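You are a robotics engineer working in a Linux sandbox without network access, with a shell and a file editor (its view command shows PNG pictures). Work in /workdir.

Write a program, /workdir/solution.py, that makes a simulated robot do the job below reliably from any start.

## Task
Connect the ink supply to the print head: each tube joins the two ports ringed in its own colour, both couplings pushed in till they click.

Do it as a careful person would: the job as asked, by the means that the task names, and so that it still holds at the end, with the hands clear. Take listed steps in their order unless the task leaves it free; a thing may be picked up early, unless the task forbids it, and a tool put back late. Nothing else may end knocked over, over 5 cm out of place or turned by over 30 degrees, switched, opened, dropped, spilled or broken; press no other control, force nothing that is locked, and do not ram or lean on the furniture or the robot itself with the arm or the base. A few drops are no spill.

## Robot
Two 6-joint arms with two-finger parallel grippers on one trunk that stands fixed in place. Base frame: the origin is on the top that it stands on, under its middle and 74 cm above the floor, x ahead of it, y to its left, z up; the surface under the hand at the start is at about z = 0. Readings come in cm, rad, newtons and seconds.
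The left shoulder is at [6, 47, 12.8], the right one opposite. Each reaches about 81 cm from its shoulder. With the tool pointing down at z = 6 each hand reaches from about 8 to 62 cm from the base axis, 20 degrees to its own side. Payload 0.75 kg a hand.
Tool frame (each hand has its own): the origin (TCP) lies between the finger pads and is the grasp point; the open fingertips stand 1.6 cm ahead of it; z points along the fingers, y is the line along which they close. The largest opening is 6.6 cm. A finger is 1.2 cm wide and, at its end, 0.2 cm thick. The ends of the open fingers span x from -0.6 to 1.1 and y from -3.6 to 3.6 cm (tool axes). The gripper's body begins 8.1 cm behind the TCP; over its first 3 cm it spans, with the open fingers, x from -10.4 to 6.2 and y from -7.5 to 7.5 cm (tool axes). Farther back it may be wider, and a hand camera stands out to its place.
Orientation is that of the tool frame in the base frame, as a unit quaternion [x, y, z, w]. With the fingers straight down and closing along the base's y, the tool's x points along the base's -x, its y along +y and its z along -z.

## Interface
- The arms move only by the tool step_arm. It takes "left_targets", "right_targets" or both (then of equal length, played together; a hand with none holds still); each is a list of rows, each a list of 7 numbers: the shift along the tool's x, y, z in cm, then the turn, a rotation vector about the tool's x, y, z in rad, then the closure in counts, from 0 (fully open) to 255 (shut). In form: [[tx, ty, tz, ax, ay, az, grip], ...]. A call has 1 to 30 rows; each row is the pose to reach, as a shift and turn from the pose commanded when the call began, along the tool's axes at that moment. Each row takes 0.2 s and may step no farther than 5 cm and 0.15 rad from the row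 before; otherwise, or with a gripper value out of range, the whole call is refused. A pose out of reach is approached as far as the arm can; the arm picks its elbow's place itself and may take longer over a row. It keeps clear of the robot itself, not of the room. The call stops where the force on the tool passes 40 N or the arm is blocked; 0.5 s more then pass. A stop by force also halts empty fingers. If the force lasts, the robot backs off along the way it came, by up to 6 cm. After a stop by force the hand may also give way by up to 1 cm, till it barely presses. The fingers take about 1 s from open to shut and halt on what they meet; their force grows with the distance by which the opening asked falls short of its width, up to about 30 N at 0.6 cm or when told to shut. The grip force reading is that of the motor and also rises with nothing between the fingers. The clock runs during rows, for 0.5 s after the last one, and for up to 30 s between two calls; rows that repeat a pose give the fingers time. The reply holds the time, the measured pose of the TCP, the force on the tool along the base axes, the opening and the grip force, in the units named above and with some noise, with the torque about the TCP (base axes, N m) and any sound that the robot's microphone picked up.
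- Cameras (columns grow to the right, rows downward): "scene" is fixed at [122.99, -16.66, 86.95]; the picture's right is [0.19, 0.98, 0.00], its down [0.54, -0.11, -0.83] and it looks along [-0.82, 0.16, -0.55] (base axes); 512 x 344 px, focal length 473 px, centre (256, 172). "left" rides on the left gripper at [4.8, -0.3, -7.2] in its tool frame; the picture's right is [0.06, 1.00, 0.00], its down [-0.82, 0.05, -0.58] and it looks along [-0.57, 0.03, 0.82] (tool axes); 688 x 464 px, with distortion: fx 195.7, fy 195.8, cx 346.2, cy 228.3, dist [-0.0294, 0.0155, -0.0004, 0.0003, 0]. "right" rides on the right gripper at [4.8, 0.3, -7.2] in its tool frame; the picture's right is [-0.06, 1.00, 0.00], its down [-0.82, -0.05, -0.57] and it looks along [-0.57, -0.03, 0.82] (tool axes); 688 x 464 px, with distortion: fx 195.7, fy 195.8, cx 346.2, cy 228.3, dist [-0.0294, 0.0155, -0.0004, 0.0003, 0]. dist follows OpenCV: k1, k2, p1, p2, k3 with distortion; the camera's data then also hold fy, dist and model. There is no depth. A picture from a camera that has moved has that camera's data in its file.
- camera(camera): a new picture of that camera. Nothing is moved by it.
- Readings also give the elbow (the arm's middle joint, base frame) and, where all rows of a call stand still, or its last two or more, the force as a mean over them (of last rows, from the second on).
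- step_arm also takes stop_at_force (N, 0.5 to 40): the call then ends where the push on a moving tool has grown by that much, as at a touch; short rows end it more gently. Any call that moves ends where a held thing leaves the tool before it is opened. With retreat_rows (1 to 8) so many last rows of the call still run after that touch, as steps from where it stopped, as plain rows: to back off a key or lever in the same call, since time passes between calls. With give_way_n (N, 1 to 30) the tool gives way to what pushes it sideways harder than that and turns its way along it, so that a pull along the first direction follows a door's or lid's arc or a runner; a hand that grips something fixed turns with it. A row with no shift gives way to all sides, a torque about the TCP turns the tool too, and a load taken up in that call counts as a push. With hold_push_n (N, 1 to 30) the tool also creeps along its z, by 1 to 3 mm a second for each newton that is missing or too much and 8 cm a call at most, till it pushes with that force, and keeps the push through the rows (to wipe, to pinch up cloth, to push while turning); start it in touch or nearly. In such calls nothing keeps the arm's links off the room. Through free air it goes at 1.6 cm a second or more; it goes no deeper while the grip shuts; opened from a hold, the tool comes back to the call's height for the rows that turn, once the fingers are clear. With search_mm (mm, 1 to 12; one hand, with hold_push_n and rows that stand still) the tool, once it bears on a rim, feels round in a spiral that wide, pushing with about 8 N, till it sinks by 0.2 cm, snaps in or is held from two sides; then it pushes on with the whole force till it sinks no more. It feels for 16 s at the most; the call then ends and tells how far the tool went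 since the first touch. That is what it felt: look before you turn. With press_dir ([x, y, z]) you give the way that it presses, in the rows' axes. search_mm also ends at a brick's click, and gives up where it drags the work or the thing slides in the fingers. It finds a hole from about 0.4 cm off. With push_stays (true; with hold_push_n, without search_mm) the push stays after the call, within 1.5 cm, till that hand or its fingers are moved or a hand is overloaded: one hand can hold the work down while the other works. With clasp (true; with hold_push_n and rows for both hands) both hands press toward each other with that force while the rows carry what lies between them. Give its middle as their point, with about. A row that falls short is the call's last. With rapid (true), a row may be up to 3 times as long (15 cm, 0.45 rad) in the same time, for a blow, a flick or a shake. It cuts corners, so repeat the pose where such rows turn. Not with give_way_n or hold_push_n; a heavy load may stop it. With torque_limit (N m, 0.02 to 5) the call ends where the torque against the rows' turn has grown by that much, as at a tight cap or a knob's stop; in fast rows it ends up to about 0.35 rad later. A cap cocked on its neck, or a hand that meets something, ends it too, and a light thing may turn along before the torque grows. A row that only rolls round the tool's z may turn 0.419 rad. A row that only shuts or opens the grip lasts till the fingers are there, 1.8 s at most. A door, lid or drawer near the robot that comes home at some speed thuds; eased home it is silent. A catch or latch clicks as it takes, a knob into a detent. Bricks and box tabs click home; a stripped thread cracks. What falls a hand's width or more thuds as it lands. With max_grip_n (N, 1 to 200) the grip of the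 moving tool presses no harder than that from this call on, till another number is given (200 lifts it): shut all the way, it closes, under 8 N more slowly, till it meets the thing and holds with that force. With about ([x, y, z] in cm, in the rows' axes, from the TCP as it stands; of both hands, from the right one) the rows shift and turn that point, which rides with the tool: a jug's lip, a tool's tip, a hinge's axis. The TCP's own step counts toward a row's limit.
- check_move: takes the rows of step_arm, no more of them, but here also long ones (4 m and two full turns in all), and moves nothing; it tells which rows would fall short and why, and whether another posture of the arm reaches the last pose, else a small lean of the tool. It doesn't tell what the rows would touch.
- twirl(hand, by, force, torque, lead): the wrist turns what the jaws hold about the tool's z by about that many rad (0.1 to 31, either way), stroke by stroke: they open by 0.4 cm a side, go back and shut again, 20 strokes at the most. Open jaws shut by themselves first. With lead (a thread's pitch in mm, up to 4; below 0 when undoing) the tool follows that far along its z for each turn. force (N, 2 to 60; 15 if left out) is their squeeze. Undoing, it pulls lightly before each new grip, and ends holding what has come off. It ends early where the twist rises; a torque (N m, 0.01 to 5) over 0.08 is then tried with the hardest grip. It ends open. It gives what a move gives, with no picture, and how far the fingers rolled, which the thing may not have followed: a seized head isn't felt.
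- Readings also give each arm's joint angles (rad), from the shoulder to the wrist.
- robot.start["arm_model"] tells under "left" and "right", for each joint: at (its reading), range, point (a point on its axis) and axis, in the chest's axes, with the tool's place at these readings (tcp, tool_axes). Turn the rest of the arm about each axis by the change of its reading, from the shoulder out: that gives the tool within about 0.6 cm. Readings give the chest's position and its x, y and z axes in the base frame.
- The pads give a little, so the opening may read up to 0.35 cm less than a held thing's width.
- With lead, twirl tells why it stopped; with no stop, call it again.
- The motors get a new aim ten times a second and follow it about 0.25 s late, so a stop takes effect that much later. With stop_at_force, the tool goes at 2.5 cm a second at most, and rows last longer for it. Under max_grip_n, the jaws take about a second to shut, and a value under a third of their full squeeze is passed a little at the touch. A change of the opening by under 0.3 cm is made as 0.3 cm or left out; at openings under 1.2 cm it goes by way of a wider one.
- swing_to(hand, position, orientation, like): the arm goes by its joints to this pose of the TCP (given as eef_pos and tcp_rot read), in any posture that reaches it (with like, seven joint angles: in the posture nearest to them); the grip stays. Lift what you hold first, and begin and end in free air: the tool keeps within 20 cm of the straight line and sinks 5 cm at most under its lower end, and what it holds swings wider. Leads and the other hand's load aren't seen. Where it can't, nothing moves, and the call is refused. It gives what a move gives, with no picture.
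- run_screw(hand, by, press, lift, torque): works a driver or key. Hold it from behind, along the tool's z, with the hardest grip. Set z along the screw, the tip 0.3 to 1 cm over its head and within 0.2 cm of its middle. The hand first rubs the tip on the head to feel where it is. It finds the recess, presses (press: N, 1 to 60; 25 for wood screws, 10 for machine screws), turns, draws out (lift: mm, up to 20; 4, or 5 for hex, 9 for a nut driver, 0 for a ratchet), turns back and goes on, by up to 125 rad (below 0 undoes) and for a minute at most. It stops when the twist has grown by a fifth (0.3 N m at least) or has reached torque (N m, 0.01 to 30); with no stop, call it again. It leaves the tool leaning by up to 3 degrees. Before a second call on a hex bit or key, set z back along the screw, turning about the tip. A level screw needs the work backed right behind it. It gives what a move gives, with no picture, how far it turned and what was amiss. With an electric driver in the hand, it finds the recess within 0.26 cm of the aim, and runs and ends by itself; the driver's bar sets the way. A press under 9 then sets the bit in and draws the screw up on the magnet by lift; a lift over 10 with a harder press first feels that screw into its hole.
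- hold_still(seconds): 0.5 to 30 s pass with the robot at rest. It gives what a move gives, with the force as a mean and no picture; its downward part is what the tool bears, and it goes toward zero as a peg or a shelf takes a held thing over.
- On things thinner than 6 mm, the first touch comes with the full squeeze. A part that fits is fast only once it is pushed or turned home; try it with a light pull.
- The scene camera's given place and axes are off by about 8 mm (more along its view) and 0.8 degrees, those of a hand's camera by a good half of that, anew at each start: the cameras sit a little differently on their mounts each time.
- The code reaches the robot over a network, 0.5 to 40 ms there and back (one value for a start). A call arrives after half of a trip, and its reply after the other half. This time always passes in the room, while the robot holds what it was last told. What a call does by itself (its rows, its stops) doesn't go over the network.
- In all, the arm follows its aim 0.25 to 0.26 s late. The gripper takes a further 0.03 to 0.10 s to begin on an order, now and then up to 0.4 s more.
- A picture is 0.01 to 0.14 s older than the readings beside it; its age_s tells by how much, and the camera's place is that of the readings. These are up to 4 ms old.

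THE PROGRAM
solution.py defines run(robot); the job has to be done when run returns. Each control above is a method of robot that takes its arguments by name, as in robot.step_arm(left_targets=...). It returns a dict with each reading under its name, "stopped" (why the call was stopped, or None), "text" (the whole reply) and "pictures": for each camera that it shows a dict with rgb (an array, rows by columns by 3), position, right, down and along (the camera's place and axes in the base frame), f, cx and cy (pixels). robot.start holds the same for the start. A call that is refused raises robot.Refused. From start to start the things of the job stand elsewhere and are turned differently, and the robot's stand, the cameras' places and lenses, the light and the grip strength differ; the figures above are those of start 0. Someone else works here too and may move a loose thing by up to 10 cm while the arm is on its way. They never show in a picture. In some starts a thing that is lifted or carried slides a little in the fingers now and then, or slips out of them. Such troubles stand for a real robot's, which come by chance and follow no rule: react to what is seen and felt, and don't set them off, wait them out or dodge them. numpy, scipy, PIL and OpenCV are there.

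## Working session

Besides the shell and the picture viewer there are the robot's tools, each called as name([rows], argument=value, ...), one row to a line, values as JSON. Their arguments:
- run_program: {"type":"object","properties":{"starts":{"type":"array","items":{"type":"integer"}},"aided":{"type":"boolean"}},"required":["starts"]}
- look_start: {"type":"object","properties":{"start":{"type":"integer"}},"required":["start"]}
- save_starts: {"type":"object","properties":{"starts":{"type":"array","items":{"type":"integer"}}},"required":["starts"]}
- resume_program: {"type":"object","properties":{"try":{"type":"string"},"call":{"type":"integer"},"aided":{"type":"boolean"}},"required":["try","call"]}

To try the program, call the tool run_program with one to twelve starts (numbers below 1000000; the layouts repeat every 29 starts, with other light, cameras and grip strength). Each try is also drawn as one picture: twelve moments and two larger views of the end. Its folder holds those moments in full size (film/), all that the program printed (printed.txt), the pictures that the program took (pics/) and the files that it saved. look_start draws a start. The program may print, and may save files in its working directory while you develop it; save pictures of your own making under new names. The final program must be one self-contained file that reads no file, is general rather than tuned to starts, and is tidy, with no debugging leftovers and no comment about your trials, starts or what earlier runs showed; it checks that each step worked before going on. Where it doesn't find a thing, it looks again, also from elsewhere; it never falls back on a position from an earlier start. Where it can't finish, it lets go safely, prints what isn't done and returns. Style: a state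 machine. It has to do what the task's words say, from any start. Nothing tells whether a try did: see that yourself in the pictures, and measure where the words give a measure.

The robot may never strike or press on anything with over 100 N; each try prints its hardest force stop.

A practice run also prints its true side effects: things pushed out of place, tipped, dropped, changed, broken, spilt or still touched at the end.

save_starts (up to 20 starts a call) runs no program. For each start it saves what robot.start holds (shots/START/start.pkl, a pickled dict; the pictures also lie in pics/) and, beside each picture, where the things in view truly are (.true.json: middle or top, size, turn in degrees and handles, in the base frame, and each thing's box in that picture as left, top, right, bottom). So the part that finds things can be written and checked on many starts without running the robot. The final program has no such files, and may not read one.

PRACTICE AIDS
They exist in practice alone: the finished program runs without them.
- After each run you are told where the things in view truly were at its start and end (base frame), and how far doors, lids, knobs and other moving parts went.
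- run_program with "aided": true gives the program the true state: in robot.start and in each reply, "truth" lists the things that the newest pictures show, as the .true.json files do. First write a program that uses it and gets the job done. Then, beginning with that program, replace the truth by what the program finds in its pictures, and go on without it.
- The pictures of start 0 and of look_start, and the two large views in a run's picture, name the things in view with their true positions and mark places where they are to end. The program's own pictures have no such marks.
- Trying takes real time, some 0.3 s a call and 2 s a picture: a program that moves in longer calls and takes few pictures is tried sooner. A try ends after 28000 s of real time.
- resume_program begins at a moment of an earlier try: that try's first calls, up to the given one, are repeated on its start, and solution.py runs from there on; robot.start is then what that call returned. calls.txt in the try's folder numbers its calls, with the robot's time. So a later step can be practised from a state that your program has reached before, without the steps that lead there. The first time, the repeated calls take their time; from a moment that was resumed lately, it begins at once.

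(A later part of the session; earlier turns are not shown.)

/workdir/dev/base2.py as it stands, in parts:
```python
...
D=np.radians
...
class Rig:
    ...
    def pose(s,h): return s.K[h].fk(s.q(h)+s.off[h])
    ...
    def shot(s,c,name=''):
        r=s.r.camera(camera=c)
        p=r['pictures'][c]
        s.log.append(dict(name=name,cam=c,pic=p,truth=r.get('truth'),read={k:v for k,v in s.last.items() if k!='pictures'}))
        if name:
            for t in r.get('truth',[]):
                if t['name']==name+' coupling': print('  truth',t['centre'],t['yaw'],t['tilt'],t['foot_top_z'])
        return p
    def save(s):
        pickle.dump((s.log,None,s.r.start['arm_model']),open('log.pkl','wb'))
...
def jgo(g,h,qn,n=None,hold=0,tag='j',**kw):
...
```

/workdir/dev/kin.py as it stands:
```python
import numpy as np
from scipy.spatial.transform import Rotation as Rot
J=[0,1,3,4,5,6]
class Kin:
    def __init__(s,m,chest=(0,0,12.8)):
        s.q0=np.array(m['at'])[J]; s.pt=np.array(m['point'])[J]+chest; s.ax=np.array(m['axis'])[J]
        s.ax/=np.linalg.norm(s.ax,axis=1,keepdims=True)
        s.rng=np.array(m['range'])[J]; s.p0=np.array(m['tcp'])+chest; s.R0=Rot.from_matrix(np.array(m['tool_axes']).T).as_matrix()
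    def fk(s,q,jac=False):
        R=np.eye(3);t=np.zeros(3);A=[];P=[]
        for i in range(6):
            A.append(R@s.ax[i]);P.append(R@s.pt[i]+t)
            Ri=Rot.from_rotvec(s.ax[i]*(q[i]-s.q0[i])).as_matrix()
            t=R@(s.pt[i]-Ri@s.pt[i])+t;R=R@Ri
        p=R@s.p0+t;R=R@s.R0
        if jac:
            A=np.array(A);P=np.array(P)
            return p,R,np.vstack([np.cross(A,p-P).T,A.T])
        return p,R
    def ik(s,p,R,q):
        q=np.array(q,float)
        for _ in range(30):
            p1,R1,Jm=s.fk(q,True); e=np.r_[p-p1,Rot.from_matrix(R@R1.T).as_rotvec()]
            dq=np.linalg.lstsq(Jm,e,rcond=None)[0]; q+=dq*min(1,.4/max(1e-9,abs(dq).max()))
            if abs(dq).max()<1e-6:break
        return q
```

resume_program(try="008_start11", call=32, aided=true)

```text
start 11: the program ran to its end; ended at 49 s after 7 calls; force stops 0; side effects: il pink tube b is still touched; picture: runs/010_start11/film.png
truly, at the start (base frame, cm): yellow ink tube middle [42.1, -1.0, 0.3]; yellow coupling middle [42.2, -27.2, 0.7], turned -180.0 degrees; yellow coupling middle [42.2, 25.3, 0.7], turned 0.0 degrees; black ink tube middle [38.0, -2.1, 0.3]; black coupling middle [37.9, -28.4, 0.7], turned 180.0 degrees; black coupling middle [38.3, 24.2, 0.7], turned -1.0 degrees; green ink tube middle [35.8, 10.9, 0.3]; green coupling middle [34.8, -15.3, 0.7], turned 178.0 degrees; green coupling middle [36.7, 37.2, 0.7], turned 179.0 degrees; pink ink tube middle [30.8, 4.7, 0.3]; pink coupling middle [30.6, -21.6, 0.7], turned 0.0 degrees; pink coupling middle [30.8, 30.9, 0.7], turned 180.0 degrees; white ink tube middle [21.2, 10.8, 0.3]; white coupling middle [22.5, -15.4, 0.7], turned -164.0 degrees; white coupling middle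 [19.9, 37.1, 0.7], turned 2.0 degrees; blue ink tube middle [25.4, -1.7, 0.3]
truly, at the end (base frame, cm): yellow ink tube middle [42.1, -1.0, 0.3]; yellow coupling middle [42.2, -27.2, 0.7], turned -180.0 degrees; yellow coupling middle [42.2, 25.3, 0.7], turned 0.0 degrees; black ink tube middle [38.0, -2.1, 0.3]; black coupling middle [37.8, -28.4, 0.7], turned 180.0 degrees; black coupling middle [38.3, 24.2, 0.7], turned -1.0 degrees; green ink tube middle [36.0, 10.9, 0.3]; green coupling middle [35.1, -15.3, 0.7], turned 172.0 degrees; green coupling middle [36.8, 37.2, 0.7], turned -2.0 degrees; pink ink tube middle [32.0, -5.1, 1.4]; pink coupling middle [29.6, -28.2, 0.7], turned 167.0 degrees; pink coupling middle [17.7, 5.6, 4.2], turned -155.0 degrees; white ink tube middle [21.2, 10.8, 0.3]; white coupling middle [22.5, -15.4, 0.7], turned -164.0 degrees; white coupling middle [19.9, 37.1, 0.7], turned 2.0 degrees; blue ink tube middle [25.4, -1.7, 0.3]
F0 l [18.26  5.59  5.49]   F [-1.8, 4.5, -1.6] op 1.26 32.3 t 42.9 rt 1.2 []
   dq [0. 0. 0. 0. 0. 0.] e [0. 0. 0. 0. 0. 0.] [-1.75, 3.88, -0.58] [-0.15, -0.04, 0.12]
F3 l [18.26  5.57  5.49]   F [4.9, -0.4, -2.5] op 1.26 32.7 t 44.2 rt 1.6 []
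   dq [ 1. -1.  1. -1. -3.  6.] e [28.  2.  1.  6. 13. -6.] [3.84, 0.43, -1.94] [-0.29, -0.03, 0.18]
F6 l [18.27  5.55  5.5 ]   F [7.6, -1.0, -5.6] op 1.26 33.1 t 45.5 rt 1.2 []
   dq [ 1. -1. -0. -1. -2.  7.] e [57.  2.  4. 11. 22. -6.] [7.91, -0.66, -4.49] [-0.36, -0.19, 0.34]
F9 l [18.29  5.56  5.5 ]   F [11.5, 1.4, -7.0] op 1.26 33.2 t 46.9 rt 1.8 []
   dq [ 1.  2. -5. -5.  4. 13.] e [ 85.  -1.  12.  20.  27. -12.] [10.55, 1.12, -7.28] [-0.47, -0.27, 0.53]
F12 l [18.27  5.53  5.54]   F [15.1, -0.1, -9.0] op 1.26 33.6 t 48.2 rt 2.3 []
   dq [  2.   5. -11.  -5.  10.  18.] e [114.  -3.  19.  25.  30. -16.] [15.44, -0.91, -8.93] [-0.53, -0.36, 0.64]
F15 l [18.2   5.59  5.55]  stopped in row 4 (left hand): the arm was blocked; the commanded pose is now the measured one F [-2.7, 4.0, -1.5] op 1.23 33.1 t 49.3 rt 1.3 ['stops so far: 1', 'stopped in row 4 (left hand): the arm was blocked; the commanded pose is now the measured one']
   dq [ 3.  3. -7. -5. 10. 21.] e [0. 0. 0. 0. 0. 0.] [21.63, -4.98, -7.16] [0.08, 0.09, -0.07]
  truth [29.6, -28.2, 0.7] 167.0 90 [0.0, 1.4]
  truth [17.7, 5.6, 4.2] -155.0 85 [3.3, 5.1]
```

```bash
cd /workdir; cat > dev/e5.py <<'EOF'
def tr(g,col,near):
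    T=g.r.camera(camera='scene')['truth']
    c=min([t for t in T if t['name']==col+' coupling'],key=lambda t:np.linalg.norm(np.array(t['centre'])-near))
    k=np.array([t for t in T if t['name']==col+' ink tube'][0]['corners']);k=k[np.linalg.norm(k-c['centre'],axis=1).argmin()]
    print('    T',c['centre'],c['tilt'],k)
def run(robot):
    g=Rig(robot,{'left':D([-1.97,-.94,.22,3.15,1.8,-2.79]),'right':D([.42,.1,-.05,-1.81,.65,-.55])})
    h='left';g.grip[h]=255;q0=g.q(h);K=g.K[h]
    KP=np.array([43,265,227,78,37,10.4])
    p,R,Jm=K.fk(q0+g.off[h],True);tip=np.array([-2.6,0,-1.4])
    Jt=(Jm[:3]+np.cross(Jm[3:].T,tip).T)/100
    tr(g,'pink',p)
    for F,pi,ya in ((0,4,-3),(6,4,-3),(12,4,-3),(12,4,-6),(12,7,-6),(12,7,-3),(12,7,0),(12,4,0),(12,4,3)):
        dR=Rot.from_rotvec(D([0,pi,ya])).as_matrix()
        q=K.ik(p+tip-dR@tip,dR@R,q0+g.off[h])-g.off[h]
        jgo(g,h,q+Jt.T@[-F,0,0]/KP,hold=3,tag='F%d %d %d'%(F,pi,ya))
        print('   rot',np.degrees(Rot.from_matrix(g.pose(h)[1]@R.T).as_rotvec()).round(1),g.last.get('left_mean force'))
        tr(g,'pink',p)
        if g.last['stopped'] or g.pose(h)[0][0]<18.05:break
    print(g.last['text'][-300:])
    g.shot(h,'pink')
    g.save()
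EOF
cat dev/kin.py dev/vis.py dev/base2.py dev/e5.py > solution.py
```

```text
(no output)
```

resume_program(try="008_start11", call=32, aided=true)

```text
start 11: the program ran to its end; ended at 46 s after 8 calls; force stops 0; side effects: il pink tube b is still touched; picture: runs/011_start11/film.png
truly, at the start (base frame, cm): yellow ink tube middle [42.1, -1.0, 0.3]; yellow coupling middle [42.2, -27.2, 0.7], turned -180.0 degrees; yellow coupling middle [42.2, 25.3, 0.7], turned 0.0 degrees; black ink tube middle [38.0, -2.1, 0.3]; black coupling middle [37.9, -28.4, 0.7], turned 180.0 degrees; black coupling middle [38.3, 24.2, 0.7], turned -1.0 degrees; green ink tube middle [35.8, 10.9, 0.3]; green coupling middle [34.8, -15.3, 0.7], turned 178.0 degrees; green coupling middle [36.7, 37.2, 0.7], turned 179.0 degrees; pink ink tube middle [30.8, 4.7, 0.3]; pink coupling middle [30.6, -21.6, 0.7], turned 0.0 degrees; pink coupling middle [30.8, 30.9, 0.7], turned 180.0 degrees; white ink tube middle [21.2, 10.8, 0.3]; white coupling middle [22.5, -15.4, 0.7], turned -164.0 degrees; white coupling middle [19.9, 37.1, 0.7], turned 2.0 degrees; blue ink tube middle [25.4, -1.7, 0.3]
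truly, at the end (base frame, cm): yellow ink tube middle [42.1, -1.0, 0.3]; yellow coupling middle [42.2, -27.2, 0.7], turned -180.0 degrees; yellow coupling middle [42.2, 25.3, 0.7], turned 0.0 degrees; black ink tube middle [38.0, -2.1, 0.3]; black coupling middle [37.8, -28.4, 0.7], turned 180.0 degrees; black coupling middle [38.3, 24.2, 0.7], turned -1.0 degrees; green ink tube middle [36.0, 10.9, 0.3]; green coupling middle [35.1, -15.3, 0.7], turned 172.0 degrees; green coupling middle [36.8, 37.2, 0.7], turned -2.0 degrees; pink ink tube middle [31.9, -5.3, 1.3]; pink coupling middle [29.6, -28.2, 0.7], turned -13.0 degrees; pink coupling middle [17.2, 5.5, 4.0], turned -96.0 degrees; white ink tube middle [21.2, 10.8, 0.3]; white coupling middle [22.5, -15.4, 0.7], turned -164.0 degrees; white coupling middle [19.9, 37.1, 0.7], turned 2.0 degrees; blue ink tube middle [25.4, -1.7, 0.3]
    T [17.7, 5.6, 4.1] 86 [19.8  5.8  4.2]
F0 4 -3 l [18.37  5.5   5.3 ]   F [-5.1, 9.4, -2.0] op 1.26 33.2 t 43.1 rt 2.1 []
   rot [ 0.1  3.5 -2.6] [-6.3, 9.19, -1.51]
    T [17.7, 5.5, 4.0] 90 [19.8  5.6  4. ]
F6 4 -3 l [18.38  5.42  5.31]   F [3.5, 5.3, -5.4] op 1.26 32.9 t 44.7 rt 1.6 []
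   rot [ 0.4  4.  -2.8] [4.93, 4.94, -5.21]
    T [17.7, 5.5, 4.0] 90 [19.8  5.6  4. ]
F12 4 -3 l [17.84  5.33  5.35]   F [18.5, -6.5, -5.3] op 1.26 32.8 t 46.2 rt 2.2 ['heard: snap']
   rot [ 0.8  4.  -3.7] [17.69, -5.71, -5.74]
    T [17.2, 5.5, 4.0] 90 [19.3  5.5  4. ]
.61
right_grip_force: 0.1
right_joint angles: [0.881, -0.154, 0.0, 2.384, 1.339, 0.503, 1.4]
right_elbow: [6.8, -46.0, 43.4]
left joints allow a turn about the tool's z of: [3.84, -2.094]
chest position: [-0.02, 0.02, 12.79]
chest axes: [[1.0, 0.0, 0.0], [0.0, 1.0, 0.0], [0.0, 0.0, 1.0]]
heard: snap
  truth [29.6, -28.2, 0.7] -13.0 90 [0.0, 1.4]
  truth [17.2, 5.5, 4.0] -96.0 90 [3.3, 4.8]
```

```bash
cd /workdir; python3 - <<'EOF'
s=open('dev/e5.py').read()
s=s.replace("((0,4,-3),(6,4,-3),(12,4,-3),(12,4,-6),(12,7,-6),(12,7,-3),(12,7,0),(12,4,0),(12,4,3))","((0,-1,-4),(12,-1,-4),(12,0,-4),(12,1,-4),(12,2,-4),(12,3,-4),(12,4,-4))")
s=s.replace("    print(g.last['text'][-300:])\n","""    print({k:v for k,v in g.last.items() if not k.startswith(('left','right','truth','text'))})
    q=g.q(h)
    for F in (0,-3,-6,-9,-12,-15):
        jgo(g,h,q+Jt.T@[-F,0,0]/KP,hold=2,tag='pull%d'%F)
        if g.pose(h)[0][0]>18.1:break
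""")
open('dev/e5.py','w').write(s)
EOF
cat dev/kin.py dev/vis.py dev/base2.py dev/e5.py > solution.py
```

```text
(no output)
```

resume_program(try="008_start11", call=32, aided=true)

```text
start 11: the program ran to its end; ended at 54 s after 18 calls; force stops 0; side effects: il pink tube b is still touched; picture: runs/012_start11/film.png
truly, at the start (base frame, cm): yellow ink tube middle [42.1, -1.0, 0.3]; yellow coupling middle [42.2, -27.2, 0.7], turned -180.0 degrees; yellow coupling middle [42.2, 25.3, 0.7], turned 0.0 degrees; black ink tube middle [38.0, -2.1, 0.3]; black coupling middle [37.9, -28.4, 0.7], turned 180.0 degrees; black coupling middle [38.3, 24.2, 0.7], turned -1.0 degrees; green ink tube middle [35.8, 10.9, 0.3]; green coupling middle [34.8, -15.3, 0.7], turned 178.0 degrees; green coupling middle [36.7, 37.2, 0.7], turned 179.0 degrees; pink ink tube middle [30.8, 4.7, 0.3]; pink coupling middle [30.6, -21.6, 0.7], turned 0.0 degrees; pink coupling middle [30.8, 30.9, 0.7], turned 180.0 degrees; white ink tube middle [21.2, 10.8, 0.3]; white coupling middle [22.5, -15.4, 0.7], turned -164.0 degrees; white coupling middle [19.9, 37.1, 0.7], turned 2.0 degrees; blue ink tube middle [25.4, -1.7, 0.3]
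truly, at the end (base frame, cm): yellow ink tube middle [42.1, -1.0, 0.3]; yellow coupling middle [42.2, -27.2, 0.7], turned -180.0 degrees; yellow coupling middle [42.2, 25.3, 0.7], turned 0.0 degrees; black ink tube middle [38.0, -2.1, 0.3]; black coupling middle [37.8, -28.4, 0.7], turned 180.0 degrees; black coupling middle [38.3, 24.2, 0.7], turned -1.0 degrees; green ink tube middle [36.0, 10.9, 0.3]; green coupling middle [35.1, -15.3, 0.7], turned 172.0 degrees; green coupling middle [36.9, 37.2, 0.7], turned -2.0 degrees; pink ink tube middle [32.7, -5.2, 1.5]; pink coupling middle [29.6, -28.2, 0.7], turned 167.0 degrees; pink coupling middle [19.1, 5.6, 4.3], turned -153.0 degrees; white ink tube middle [21.2, 10.8, 0.3]; white coupling middle [22.5, -15.4, 0.7], turned -164.0 degrees; white coupling middle [19.9, 37.1, 0.7], turned 2.0 degrees; blue ink tube middle [25.4, -1.7, 0.3]
    T [17.7, 5.6, 4.1] 86 [19.8  5.8  4.2]
F0 -1 -4 l [18.3   5.45  5.52]   F [-3.7, 8.9, -1.7] op 1.26 33.2 t 42.9 rt 2.5 []
   rot [-0.  -0.9 -3.6] [-5.7, 10.0, -1.45]
    T [17.7, 5.5, 4.2] 85 [19.8  5.5  4.3]
F12 -1 -4 l [18.25  5.34  5.58]   F [16.8, -4.1, -6.0] op 1.26 32.9 t 44.7 rt 3.2 []
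   rot [ 0.7 -1.1 -3.4] [17.45, -3.32, -6.33]
    T [17.7, 5.5, 4.2] 85 [19.8  5.5  4.4]
F12 0 -4 l [18.22  5.34  5.6 ]   F [15.7, -0.6, -7.7] op 1.23 32.8 t 46.0 rt 2.3 []
   rot [ 0.8 -1.  -3.6] [15.6, -0.19, -7.39]
    T [17.7, 5.5, 4.2] 84 [19.8  5.5  4.4]
F12 1 -4 l [18.15  5.29  5.63]   F [16.2, -0.2, -4.0] op 1.23 33.0 t 47.4 rt 2.4 []
   rot [ 1.1 -0.1 -4.2] [15.82, -0.59, -4.74]
    T [17.7, 5.5, 4.2] 83 [19.7  5.5  4.5]
F12 2 -4 l [18.12  5.3   5.63]   F [15.1, -0.1, -4.9] op 1.23 33.0 t 48.7 rt 2.5 []
   rot [ 0.8  1.  -4.2] [15.43, 0.19, -4.49]
    T [17.7, 5.5, 4.3] 83 [19.7  5.5  4.5]
F12 3 -4 l [18.08  5.28  5.62]   F [18.0, -2.4, -3.4] op 1.23 33.4 t 50.0 rt 2.6 []
   rot [ 1.   2.2 -4.6] [16.12, -1.49, -4.03]
    T [17.7, 5.5, 4.3] 82 [19.7  5.5  4.5]
F12 4 -4 l [18.06  5.29  5.6 ]   F [14.2, 1.1, -2.4] op 1.23 32.9 t 51.4 rt 1.9 []
   rot [ 0.8  3.3 -4.8] [14.68, 1.28, -2.38]
    T [17.7, 5.5, 4.3] 83 [19.7  5.5  4.5]
{'stopped': None, 'time': 51.4, 'chest position': [-0.02, 0.02, 12.79], 'chest axes': [[1.0, 0.0, 0.0], [0.0, 1.0, 0.0], [0.0, 0.0, 1.0]], 'pictures': {}}
pull0 l [18.1   5.35  5.61]   F [-8.0, 14.1, -0.6] op 1.23 32.9 t 52.9 rt 3.2 []
pull-3 l [19.5   5.53  5.72]   F [-4.9, 10.0, 2.0] op 1.23 32.6 t 54.0 rt 2.1 []
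  truth [29.6, -28.2, 0.7] 167.0 90 [0.0, 1.4]
  truth [19.1, 5.6, 4.3] -153.0 82 [3.3, 5.4]
```

```bash
cd /workdir; head -c 1500 runs/012_start11/printed.txt
```

```text
    T [17.7, 5.6, 4.1] 86 [19.8  5.8  4.2]
F0 -1 -4 l [18.3   5.45  5.52]   F [-3.7, 8.9, -1.7] op 1.26 33.2 t 42.9 rt 2.5 []
   rot [-0.  -0.9 -3.6] [-5.7, 10.0, -1.45]
    T [17.7, 5.5, 4.2] 85 [19.8  5.5  4.3]
F12 -1 -4 l [18.25  5.34  5.58]   F [16.8, -4.1, -6.0] op 1.26 32.9 t 44.7 rt 3.2 []
   rot [ 0.7 -1.1 -3.4] [17.45, -3.32, -6.33]
    T [17.7, 5.5, 4.2] 85 [19.8  5.5  4.4]
F12 0 -4 l [18.22  5.34  5.6 ]   F [15.7, -0.6, -7.7] op 1.23 32.8 t 46.0 rt 2.3 []
   rot [ 0.8 -1.  -3.6] [15.6, -0.19, -7.39]
    T [17.7, 5.5, 4.2] 84 [19.8  5.5  4.4]
F12 1 -4 l [18.15  5.29  5.63]   F [16.2, -0.2, -4.0] op 1.23 33.0 t 47.4 rt 2.4 []
   rot [ 1.1 -0.1 -4.2] [15.82, -0.59, -4.74]
    T [17.7, 5.5, 4.2] 83 [19.7  5.5  4.5]
F12 2 -4 l [18.12  5.3   5.63]   F [15.1, -0.1, -4.9] op 1.23 33.0 t 48.7 rt 2.5 []
   rot [ 0.8  1.  -4.2] [15.43, 0.19, -4.49]
    T [17.7, 5.5, 4.3] 83 [19.7  5.5  4.5]
F12 3 -4 l [18.08  5.28  5.62]   F [18.0, -2.4, -3.4] op 1.23 33.4 t 50.0 rt 2.6 []
   rot [ 1.   2.2 -4.6] [16.12, -1.49, -4.03]
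    T [17.7, 5.5, 4.3] 82 [19.7  5.5  4.5]
F12 4 -4 l [18.06  5.29  5.6 ]   F [14.2, 1.1, -2.4] op 1.23 32.9 t 51.4 rt 1.9 []
   rot [ 0.8  3.3 -4.8] [14.68, 1.28, -2.38]
    T [17.7, 5.5, 4.3] 83 [19.7  5.5  4.5]
{'stopped': None, 'time': 51.4, 'chest position': [-0.02, 0.02, 12.79], 'chest axes': [[1.0, 0.0, 0.0], [0.0, 1.0, 0.0], [0.0, 0.0, 1.0]], 'pictures': {}}
pull0 l [18.1   5.35  5.61]   F [-8.0, 14.1, -0.6] op 1.23 32.9 t 52.9 rt 3.2 []
pull-3 l [19.5  
```

```bash
cd /workdir; python3 -c "import matplotlib" ; cat > dev/an4.py <<'EOF'
import pickle,sys
sys.path.insert(0,'dev')
from kin import *
np.set_printoptions(precision=1,suppress=True,linewidth=200)
for run in ('runs/004_start11','runs/004_start28'):
    L,M,am=pickle.load(open(run+'/log.pkl','rb'))
    K=Kin(am['right']);prev=None;rows=[];A=[];B=[]
    for i,m in enumerate(M):
        if m['h']!='right':continue
        r=m['read'];qj=np.array(r['right_joint angles'])[J]
        q=K.ik(np.array(r['right_eef_pos']),Rot.from_quat(r['right_tcp_rot']).as_matrix(),qj)
        qc=K.ik(*m['cmd'],q);Jm=K.fk(q,True)[2]
        if prev is not None: rows.append(np.r_[(qc-prev[0]),q-prev[1],qc-q,q-qj]*1000)
        prev=(qc,q)
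    rows=np.array(rows)
    if '11' in run:
        for r in rows[16:42]: print('dcmd',r[:6],'dq',r[6:12],'e',r[12:18])
    print('ik-joint sd',rows[:,18:].std(0))
    for j in range(6):
        for nm,sel in(('big',np.arange(len(rows))<16),('small',np.arange(len(rows))>=16)):
            up=sel&(rows[:,6+j]>2.5);dn=sel&(rows[:,6+j]<-2.5)
            print(j,nm,'up %.1f±%.1f dn %.1f±%.1f'%(rows[up,12+j].mean(),rows[up,12+j].std(),rows[dn,12+j].mean(),rows[dn,12+j].std()),end=' | ')
        print()
EOF
python3 dev/an4.py
```

```text
dcmd [-5.4  5.4 -9.  -2.6  5.2 -2.5] dq [-1.3 -1.8  5.7  1.8 -7.4 -2.2] e [ -1.  -12.9   1.8   5.7   3.5   0.3]
dcmd [-5.3  5.5 -9.1 -2.5  5.3 -2.5] dq [-4.2  0.2 -3.1 -0.6  2.9 -2.7] e [-2.1 -7.7 -4.2  3.7  5.8  0.5]
dcmd [-5.3  5.5 -9.2 -2.5  5.3 -2.5] dq [-5.7  0.1 -8.3 -1.8  7.8 -1.5] e [-1.7 -2.2 -5.1  3.1  3.3 -0.4]
dcmd [-5.2  5.6 -9.3 -2.5  5.3 -2.4] dq [ -3.9   0.6 -10.3  -3.6   6.3  -1.3] e [-3.   2.7 -4.1  4.2  2.2 -1.6]
dcmd [ 5.2 -5.6  9.3  2.5 -5.3  2.4] dq [-0.6 -0.6  0.6  1.2 -1.  -1.2] e [ 2.8 -2.3  4.6  5.5 -2.1  2.1]
dcmd [ 5.3 -5.5  9.2  2.5 -5.3  2.5] dq [ 5.3  1.7 -0.8 -0.  -0.7  0.8] e [ 2.8 -9.5 14.7  8.  -6.7  3.8]
dcmd [ 5.3 -5.5  9.1  2.5 -5.3  2.5] dq [ 6.2 -1.7 13.3  3.3 -7.7  2.9] e [  2.  -13.3  10.6   7.3  -4.3   3.3]
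dcmd [ 5.4 -5.4  9.   2.6 -5.2  2.5] dq [ 3.  -0.   6.7  4.7 -6.4  4.8] e [  4.3 -18.7  12.9   5.1  -3.2   1.1]
dcmd [ 5.4 -5.4  8.9  2.6 -5.2  2.6] dq [ 8.6 -3.3  8.8  2.7 -6.8  5. ] e [  1.1 -20.7  13.1   5.   -1.5  -1.3]
dcmd [ 5.5 -5.3  8.8  2.6 -5.2  2.6] dq [ 6.7 -4.6  7.3  3.2 -4.9  3.9] e [ -0.1 -21.5  14.6   4.5  -1.8  -2.6]
dcmd [ 5.5 -5.3  8.7  2.6 -5.2  2.7] dq [ 2.4 -8.6 11.6  1.3 -3.6  0.5] e [  3.  -18.2  11.8   5.9  -3.4  -0.4]
dcmd [ 5.6 -5.2  8.6  2.7 -5.1  2.7] dq [ 6.9 -6.2  7.9  3.2 -4.1  4.4] e [  1.7 -17.3  12.5   5.3  -4.4  -2.2]
dcmd [-5.6  5.2 -8.6 -2.7  5.1 -2.7] dq [-0.5 -1.2  2.   1.3 -1.7 -1.6] e [ -3.3 -10.8   1.9   1.4   2.5  -3.3]
dcmd [-5.5  5.3 -8.7 -2.6  5.2 -2.7] dq [-5.   0.9 -5.  -1.6  4.8  1.7] e [-3.8 -6.4 -1.8  0.4  2.8 -7.7]
dcmd [-5.5  5.3 -8.8 -2.6  5.2 -2.6] dq [-4.7 -0.5 -5.  -1.1  2.3 -2.4] e [-4.6 -0.5 -5.6 -1.1  5.6 -7.9]
dcmd [-5.4  5.4 -8.9 -2.6  5.2 -2.6] dq [-7.2 -0.  -9.2 -1.8  4.3 -3.5] e [-2.8  4.9 -5.4 -1.9  6.5 -7. ]
dcmd [  4.6   6.3 -10.5   1.8   2.1   5.4] dq [  0.8   3.9 -10.4  -2.4   1.7  -0.7] e [ 1.   7.3 -5.5  2.3  6.8 -0.9]
dcmd [  4.6   6.4 -10.6   1.8   2.1   5.4] dq [  4.8   9.2 -10.6   0.5   0.7   5.1] e [ 0.8  4.5 -5.5  3.5  8.2 -0.6]
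dcmd [  4.5   6.4 -10.7   1.7   2.2   5.4] dq [ 1.5  3.3 -7.8  0.4  3.5  3.2] e [ 3.8  7.6 -8.4  4.9  6.9  1.6]
dcmd [  4.5   6.4 -10.8   1.7   2.2   5.4] dq [  6.1   6.9 -12.7   1.9   3.3   5.4] e [ 2.1  7.1 -6.5  4.7  5.8  1.5]
dcmd [-4.5 -6.4 10.8 -1.7 -2.2 -5.4] dq [-0.   0.4 -0.7 -0.   0.2  0.1] e [-2.3  0.3  5.   3.   3.3 -4. ]
dcmd [-4.5 -6.4 10.7 -1.7 -2.2 -5.4] dq [-2.1  0.4  4.  -0.8 -0.5 -3. ] e [-4.8 -6.6 11.7  2.1  1.7 -6.4]
dcmd [-4.6 -6.4 10.6 -1.8 -2.1 -5.4] dq [-6.5  0.3 10.9 -1.6  1.  -6.3] e [ -2.8 -13.2  11.4   1.9  -1.4  -5.5]
dcmd [-4.6 -6.3 10.5 -1.8 -2.1 -5.4] dq [-4.  -1.1  9.6  0.2 -2.4 -4.4] e [ -3.5 -18.4  12.4  -0.1  -1.1  -6.4]
dcmd [-4.7 -6.3 10.4 -1.8 -2.  -5.4] dq [-3.4 -3.5  8.4 -1.5 -0.4 -4.1] e [ -4.7 -21.2  14.4  -0.4  -2.7  -7.7]
dcmd [-4.7 -6.2 10.3 -1.9 -1.9 -5.4] dq [-6.  -6.  10.8 -2.4 -2.2 -6.7] e [ -3.5 -21.4  13.9   0.1  -2.4  -6.4]
ik-joint sd [0.6 0.8 0.9 1.  1.1 0.9]
0 big up 1.6±1.5 dn -0.2±1.0 | 0 small up 2.0±1.2 dn -2.9±1.3 | 
1 big up 5.3±2.7 dn -20.3±1.0 | 1 small up 6.0±1.5 dn -19.4±2.3 | 
2 big up 12.9±4.2 dn -5.4±4.1 | 2 small up 12.1±2.9 dn -4.6±2.6 | 
3 big up 4.2±3.2 dn -4.1±2.7 | 3 small up 5.3±1.0 dn -0.8±5.0 | 
4 big up 2.3±4.8 dn -6.1±2.1 | 4 small up 5.1±1.7 dn -3.3±2.3 | 
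5 big up 2.4±2.7 dn -2.7±3.1 | 5 small up -0.1±1.6 dn -6.3±2.3 | 
ik-joint sd [0.8 0.9 1.1 1.  1.1 1. ]
0 big up 1.4±1.5 dn -2.5±0.5 | 0 small up 2.2±0.8 dn -3.5±2.7 | 
1 big up 8.2±2.9 dn -13.3±8.2 | 1 small up 10.0±1.3 dn -13.0±3.3 | 
2 big up 6.4±4.6 dn -9.3±3.2 | 2 small up 7.2±4.0 dn -8.8±3.4 | 
3 big up 4.0±2.3 dn -5.8±3.0 | 3 small up 5.0±0.6 dn -0.3±1.9 | 
4 big up 8.2±1.7 dn -0.7±3.5 | 4 small up 7.2±1.9 dn 0.8±1.5 | 
5 big up 2.3±3.4 dn -2.2±3.6 | 5 small up 2.7±1.7 dn -3.9±2.3 | Traceback (most recent call last):
  File "<string>", line 1, in <module>
    import matplotlib
ModuleNotFoundError: No module named 'matplotlib'
```

```bash
cd /workdir; cat > dev/an5.py <<'EOF'
import pickle,sys
sys.path.insert(0,'dev')
from kin import *
np.set_printoptions(precision=2,suppress=True,linewidth=200)
data=[]
L,M,am=pickle.load(open('runs/004_start11/log.pkl','rb'))
K=Kin(am['left'])
for run in('010','011','012'):
    for l in pickle.load(open(f'runs/{run}_start11/log.pkl','rb'))[0]:
        if 'qc' in l and not l['read']['stopped']: data.append((K.fk(l['q'],True)[2],l['qc']-l['q'],l['read']['left_mean force'],l['read']['left_wrist_torque']))
n1=len(data)
K=Kin(am['right']);d2=[]
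for m in M:
    if m['h']!='right':continue
    r=m['read'];q=K.ik(np.array(r['right_eef_pos']),Rot.from_quat(r['right_tcp_rot']).as_matrix(),np.array(r['right_joint angles'])[J])
    d2.append((K.fk(q,True)[2],K.ik(*m['cmd'],q)-q,r['right_contact_force'],r['right_wrist_torque']))
for nm,dat in(('push',data),('free',d2)):
  for mode in ('pinv3','full','w'):
    A=[];B=[]
    for Jm,e,F,T in dat:
        Jm=Jm.copy();Jm[:3]/=100
        if mode=='pinv3':G=np.linalg.pinv(Jm[:3].T);y=F
        elif mode=='full':G=np.linalg.inv(Jm.T);y=np.r_[F,T]
        else:G=np.linalg.inv(Jm.T)[:3];y=F
        A.append(np.hstack([G*e,G]));B.append(y)
    A=np.vstack(A);B=np.concatenate(B);x=np.linalg.lstsq(np.vstack([A,np.diag([1e-3]*6+[.3]*6)]),np.r_[B,np.zeros(12)],rcond=None)[0]
    print(nm,mode,x,'res',(A@x-B).std().round(2),B.std().round(2))
# torque reading vs joints
for Jm,e,F,T in data: 
    Jm=Jm.copy();Jm[:3]/=100
    print((e*1000).round(),F,T,Jm.T@np.r_[F,T])
EOF
python3 dev/an5.py
```

```text
push pinv3 [ -73.09 -260.33 -117.21  -54.2  -211.33  -61.18    0.29    3.51    0.06    1.29    6.47   -0.  ] res 1.88 8.0
push full [ -49.84  102.89 -128.08  -34.47    5.4    55.35   -0.57    1.09    1.55   -1.06   -1.19    0.8 ] res 2.84 5.76
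push w [ -53.29  117.48 -150.19  251.26   62.02  184.57    1.59    1.59    2.3   -12.62   -2.31    2.12] res 3.67 8.0
free pinv3 [  46.24 -138.66 -464.9  -168.21 -159.37 -226.43   -0.57    2.75   -1.71    1.03    5.2    -0.08] res 2.89 6.11
free full [ -30.64 -159.98 -130.94  -27.15   -4.47   -5.15   -0.22   -0.66    0.44    0.1    -0.33    0.12] res 1.49 4.32
free w [ -38.67 -167.97 -134.77   15.65  -15.    -14.04   -2.28   -1.29   -0.12    2.97   -1.1     0.66] res 1.83 6.11
[0. 0. 0. 0. 0. 0.] [-1.75, 3.88, -0.58] [-0.15, -0.04, 0.12] [ 0.15  0.46  1.34 -0.19  0.6   0.03]
[28.  2.  1.  6. 13. -6.] [3.84, 0.43, -1.94] [-0.29, -0.03, 0.18] [-1.83  0.43 -0.28 -0.52 -0.75  0.02]
[57.  2.  4. 11. 22. -6.] [7.91, -0.66, -4.49] [-0.36, -0.19, 0.34] [-3.56  1.13 -0.75 -1.14 -1.71  0.12]
[ 85.  -1.  12.  20.  27. -12.] [10.55, 1.12, -7.28] [-0.47, -0.27, 0.53] [-5.06  2.21 -0.14 -1.85 -2.06  0.23]
[114.  -3.  19.  25.  30. -16.] [15.44, -0.91, -8.93] [-0.53, -0.36, 0.64] [-6.97  2.48 -1.15 -2.38 -3.15  0.29]
[-1.  7. -8.  4. 10. -8.] [-6.3, 9.19, -1.51] [-0.17, -0.44, 0.15] [ 1.38  1.25  3.44 -0.64  1.57  0.03]
[57. -2. 10. 14. 15. -9.] [4.93, 4.94, -5.21] [-0.4, -0.32, 0.38] [-3.03  1.88  1.23 -1.57 -0.72  0.1 ]
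[101.  -2.  18.  28.  29. -13.] [17.69, -5.71, -5.74] [-0.23, -0.05, 0.33] [-7.08  1.03 -3.14 -1.88 -3.44  0.15]
[ 3.  2. -4. -3.  4. -2.] [-5.7, 10.0, -1.45] [-0.3, -0.14, 0.23] [ 0.96  1.26  3.64 -0.36  1.76  0.06]
[113.  -1.  16.  25.  36. -19.] [17.45, -3.32, -6.33] [-0.54, -0.24, 0.52] [-7.44  1.2  -2.58 -2.25 -3.42  0.21]
[107.   5.  14.  38.  41. -27.] [15.6, -0.19, -7.39] [-0.42, -0.54, 0.49] [-7.01  1.93 -1.22 -2.73 -2.85  0.23]
[102.   3.  22.  45.  33. -27.] [15.82, -0.59, -4.74] [-0.31, -0.65, 0.38] [-6.95  0.81 -1.91 -2.71 -2.73  0.19]
[103.   6.  18.  40.  36. -23.] [15.43, 0.19, -4.49] [-0.3, -0.68, 0.36] [-6.85  0.75 -1.74 -2.73 -2.58  0.16]
[102.   3.  24.  40.  28. -21.] [16.12, -1.49, -4.03] [-0.28, -0.67, 0.35] [-6.94  0.42 -2.39 -2.58 -2.87  0.16]
[101.   4.  23.  39.  28. -16.] [14.68, 1.28, -2.38] [-0.26, -0.58, 0.35] [-6.65  0.02 -1.75 -2.49 -2.12  0.16]
[ 0. -2.  4.  4. -7. -1.] [-6.93, 14.17, -0.84] [-0.26, -0.13, 0.14] [ 1.11  1.4   4.74 -0.76  2.59 -0.02]
[  1.  -2.   8.   1. -12.  -2.] [-8.36, 12.23, 1.37] [0.23, 0.26, -0.15] [ 2.04  0.98  4.56 -0.26  3.27 -0.  ]
```

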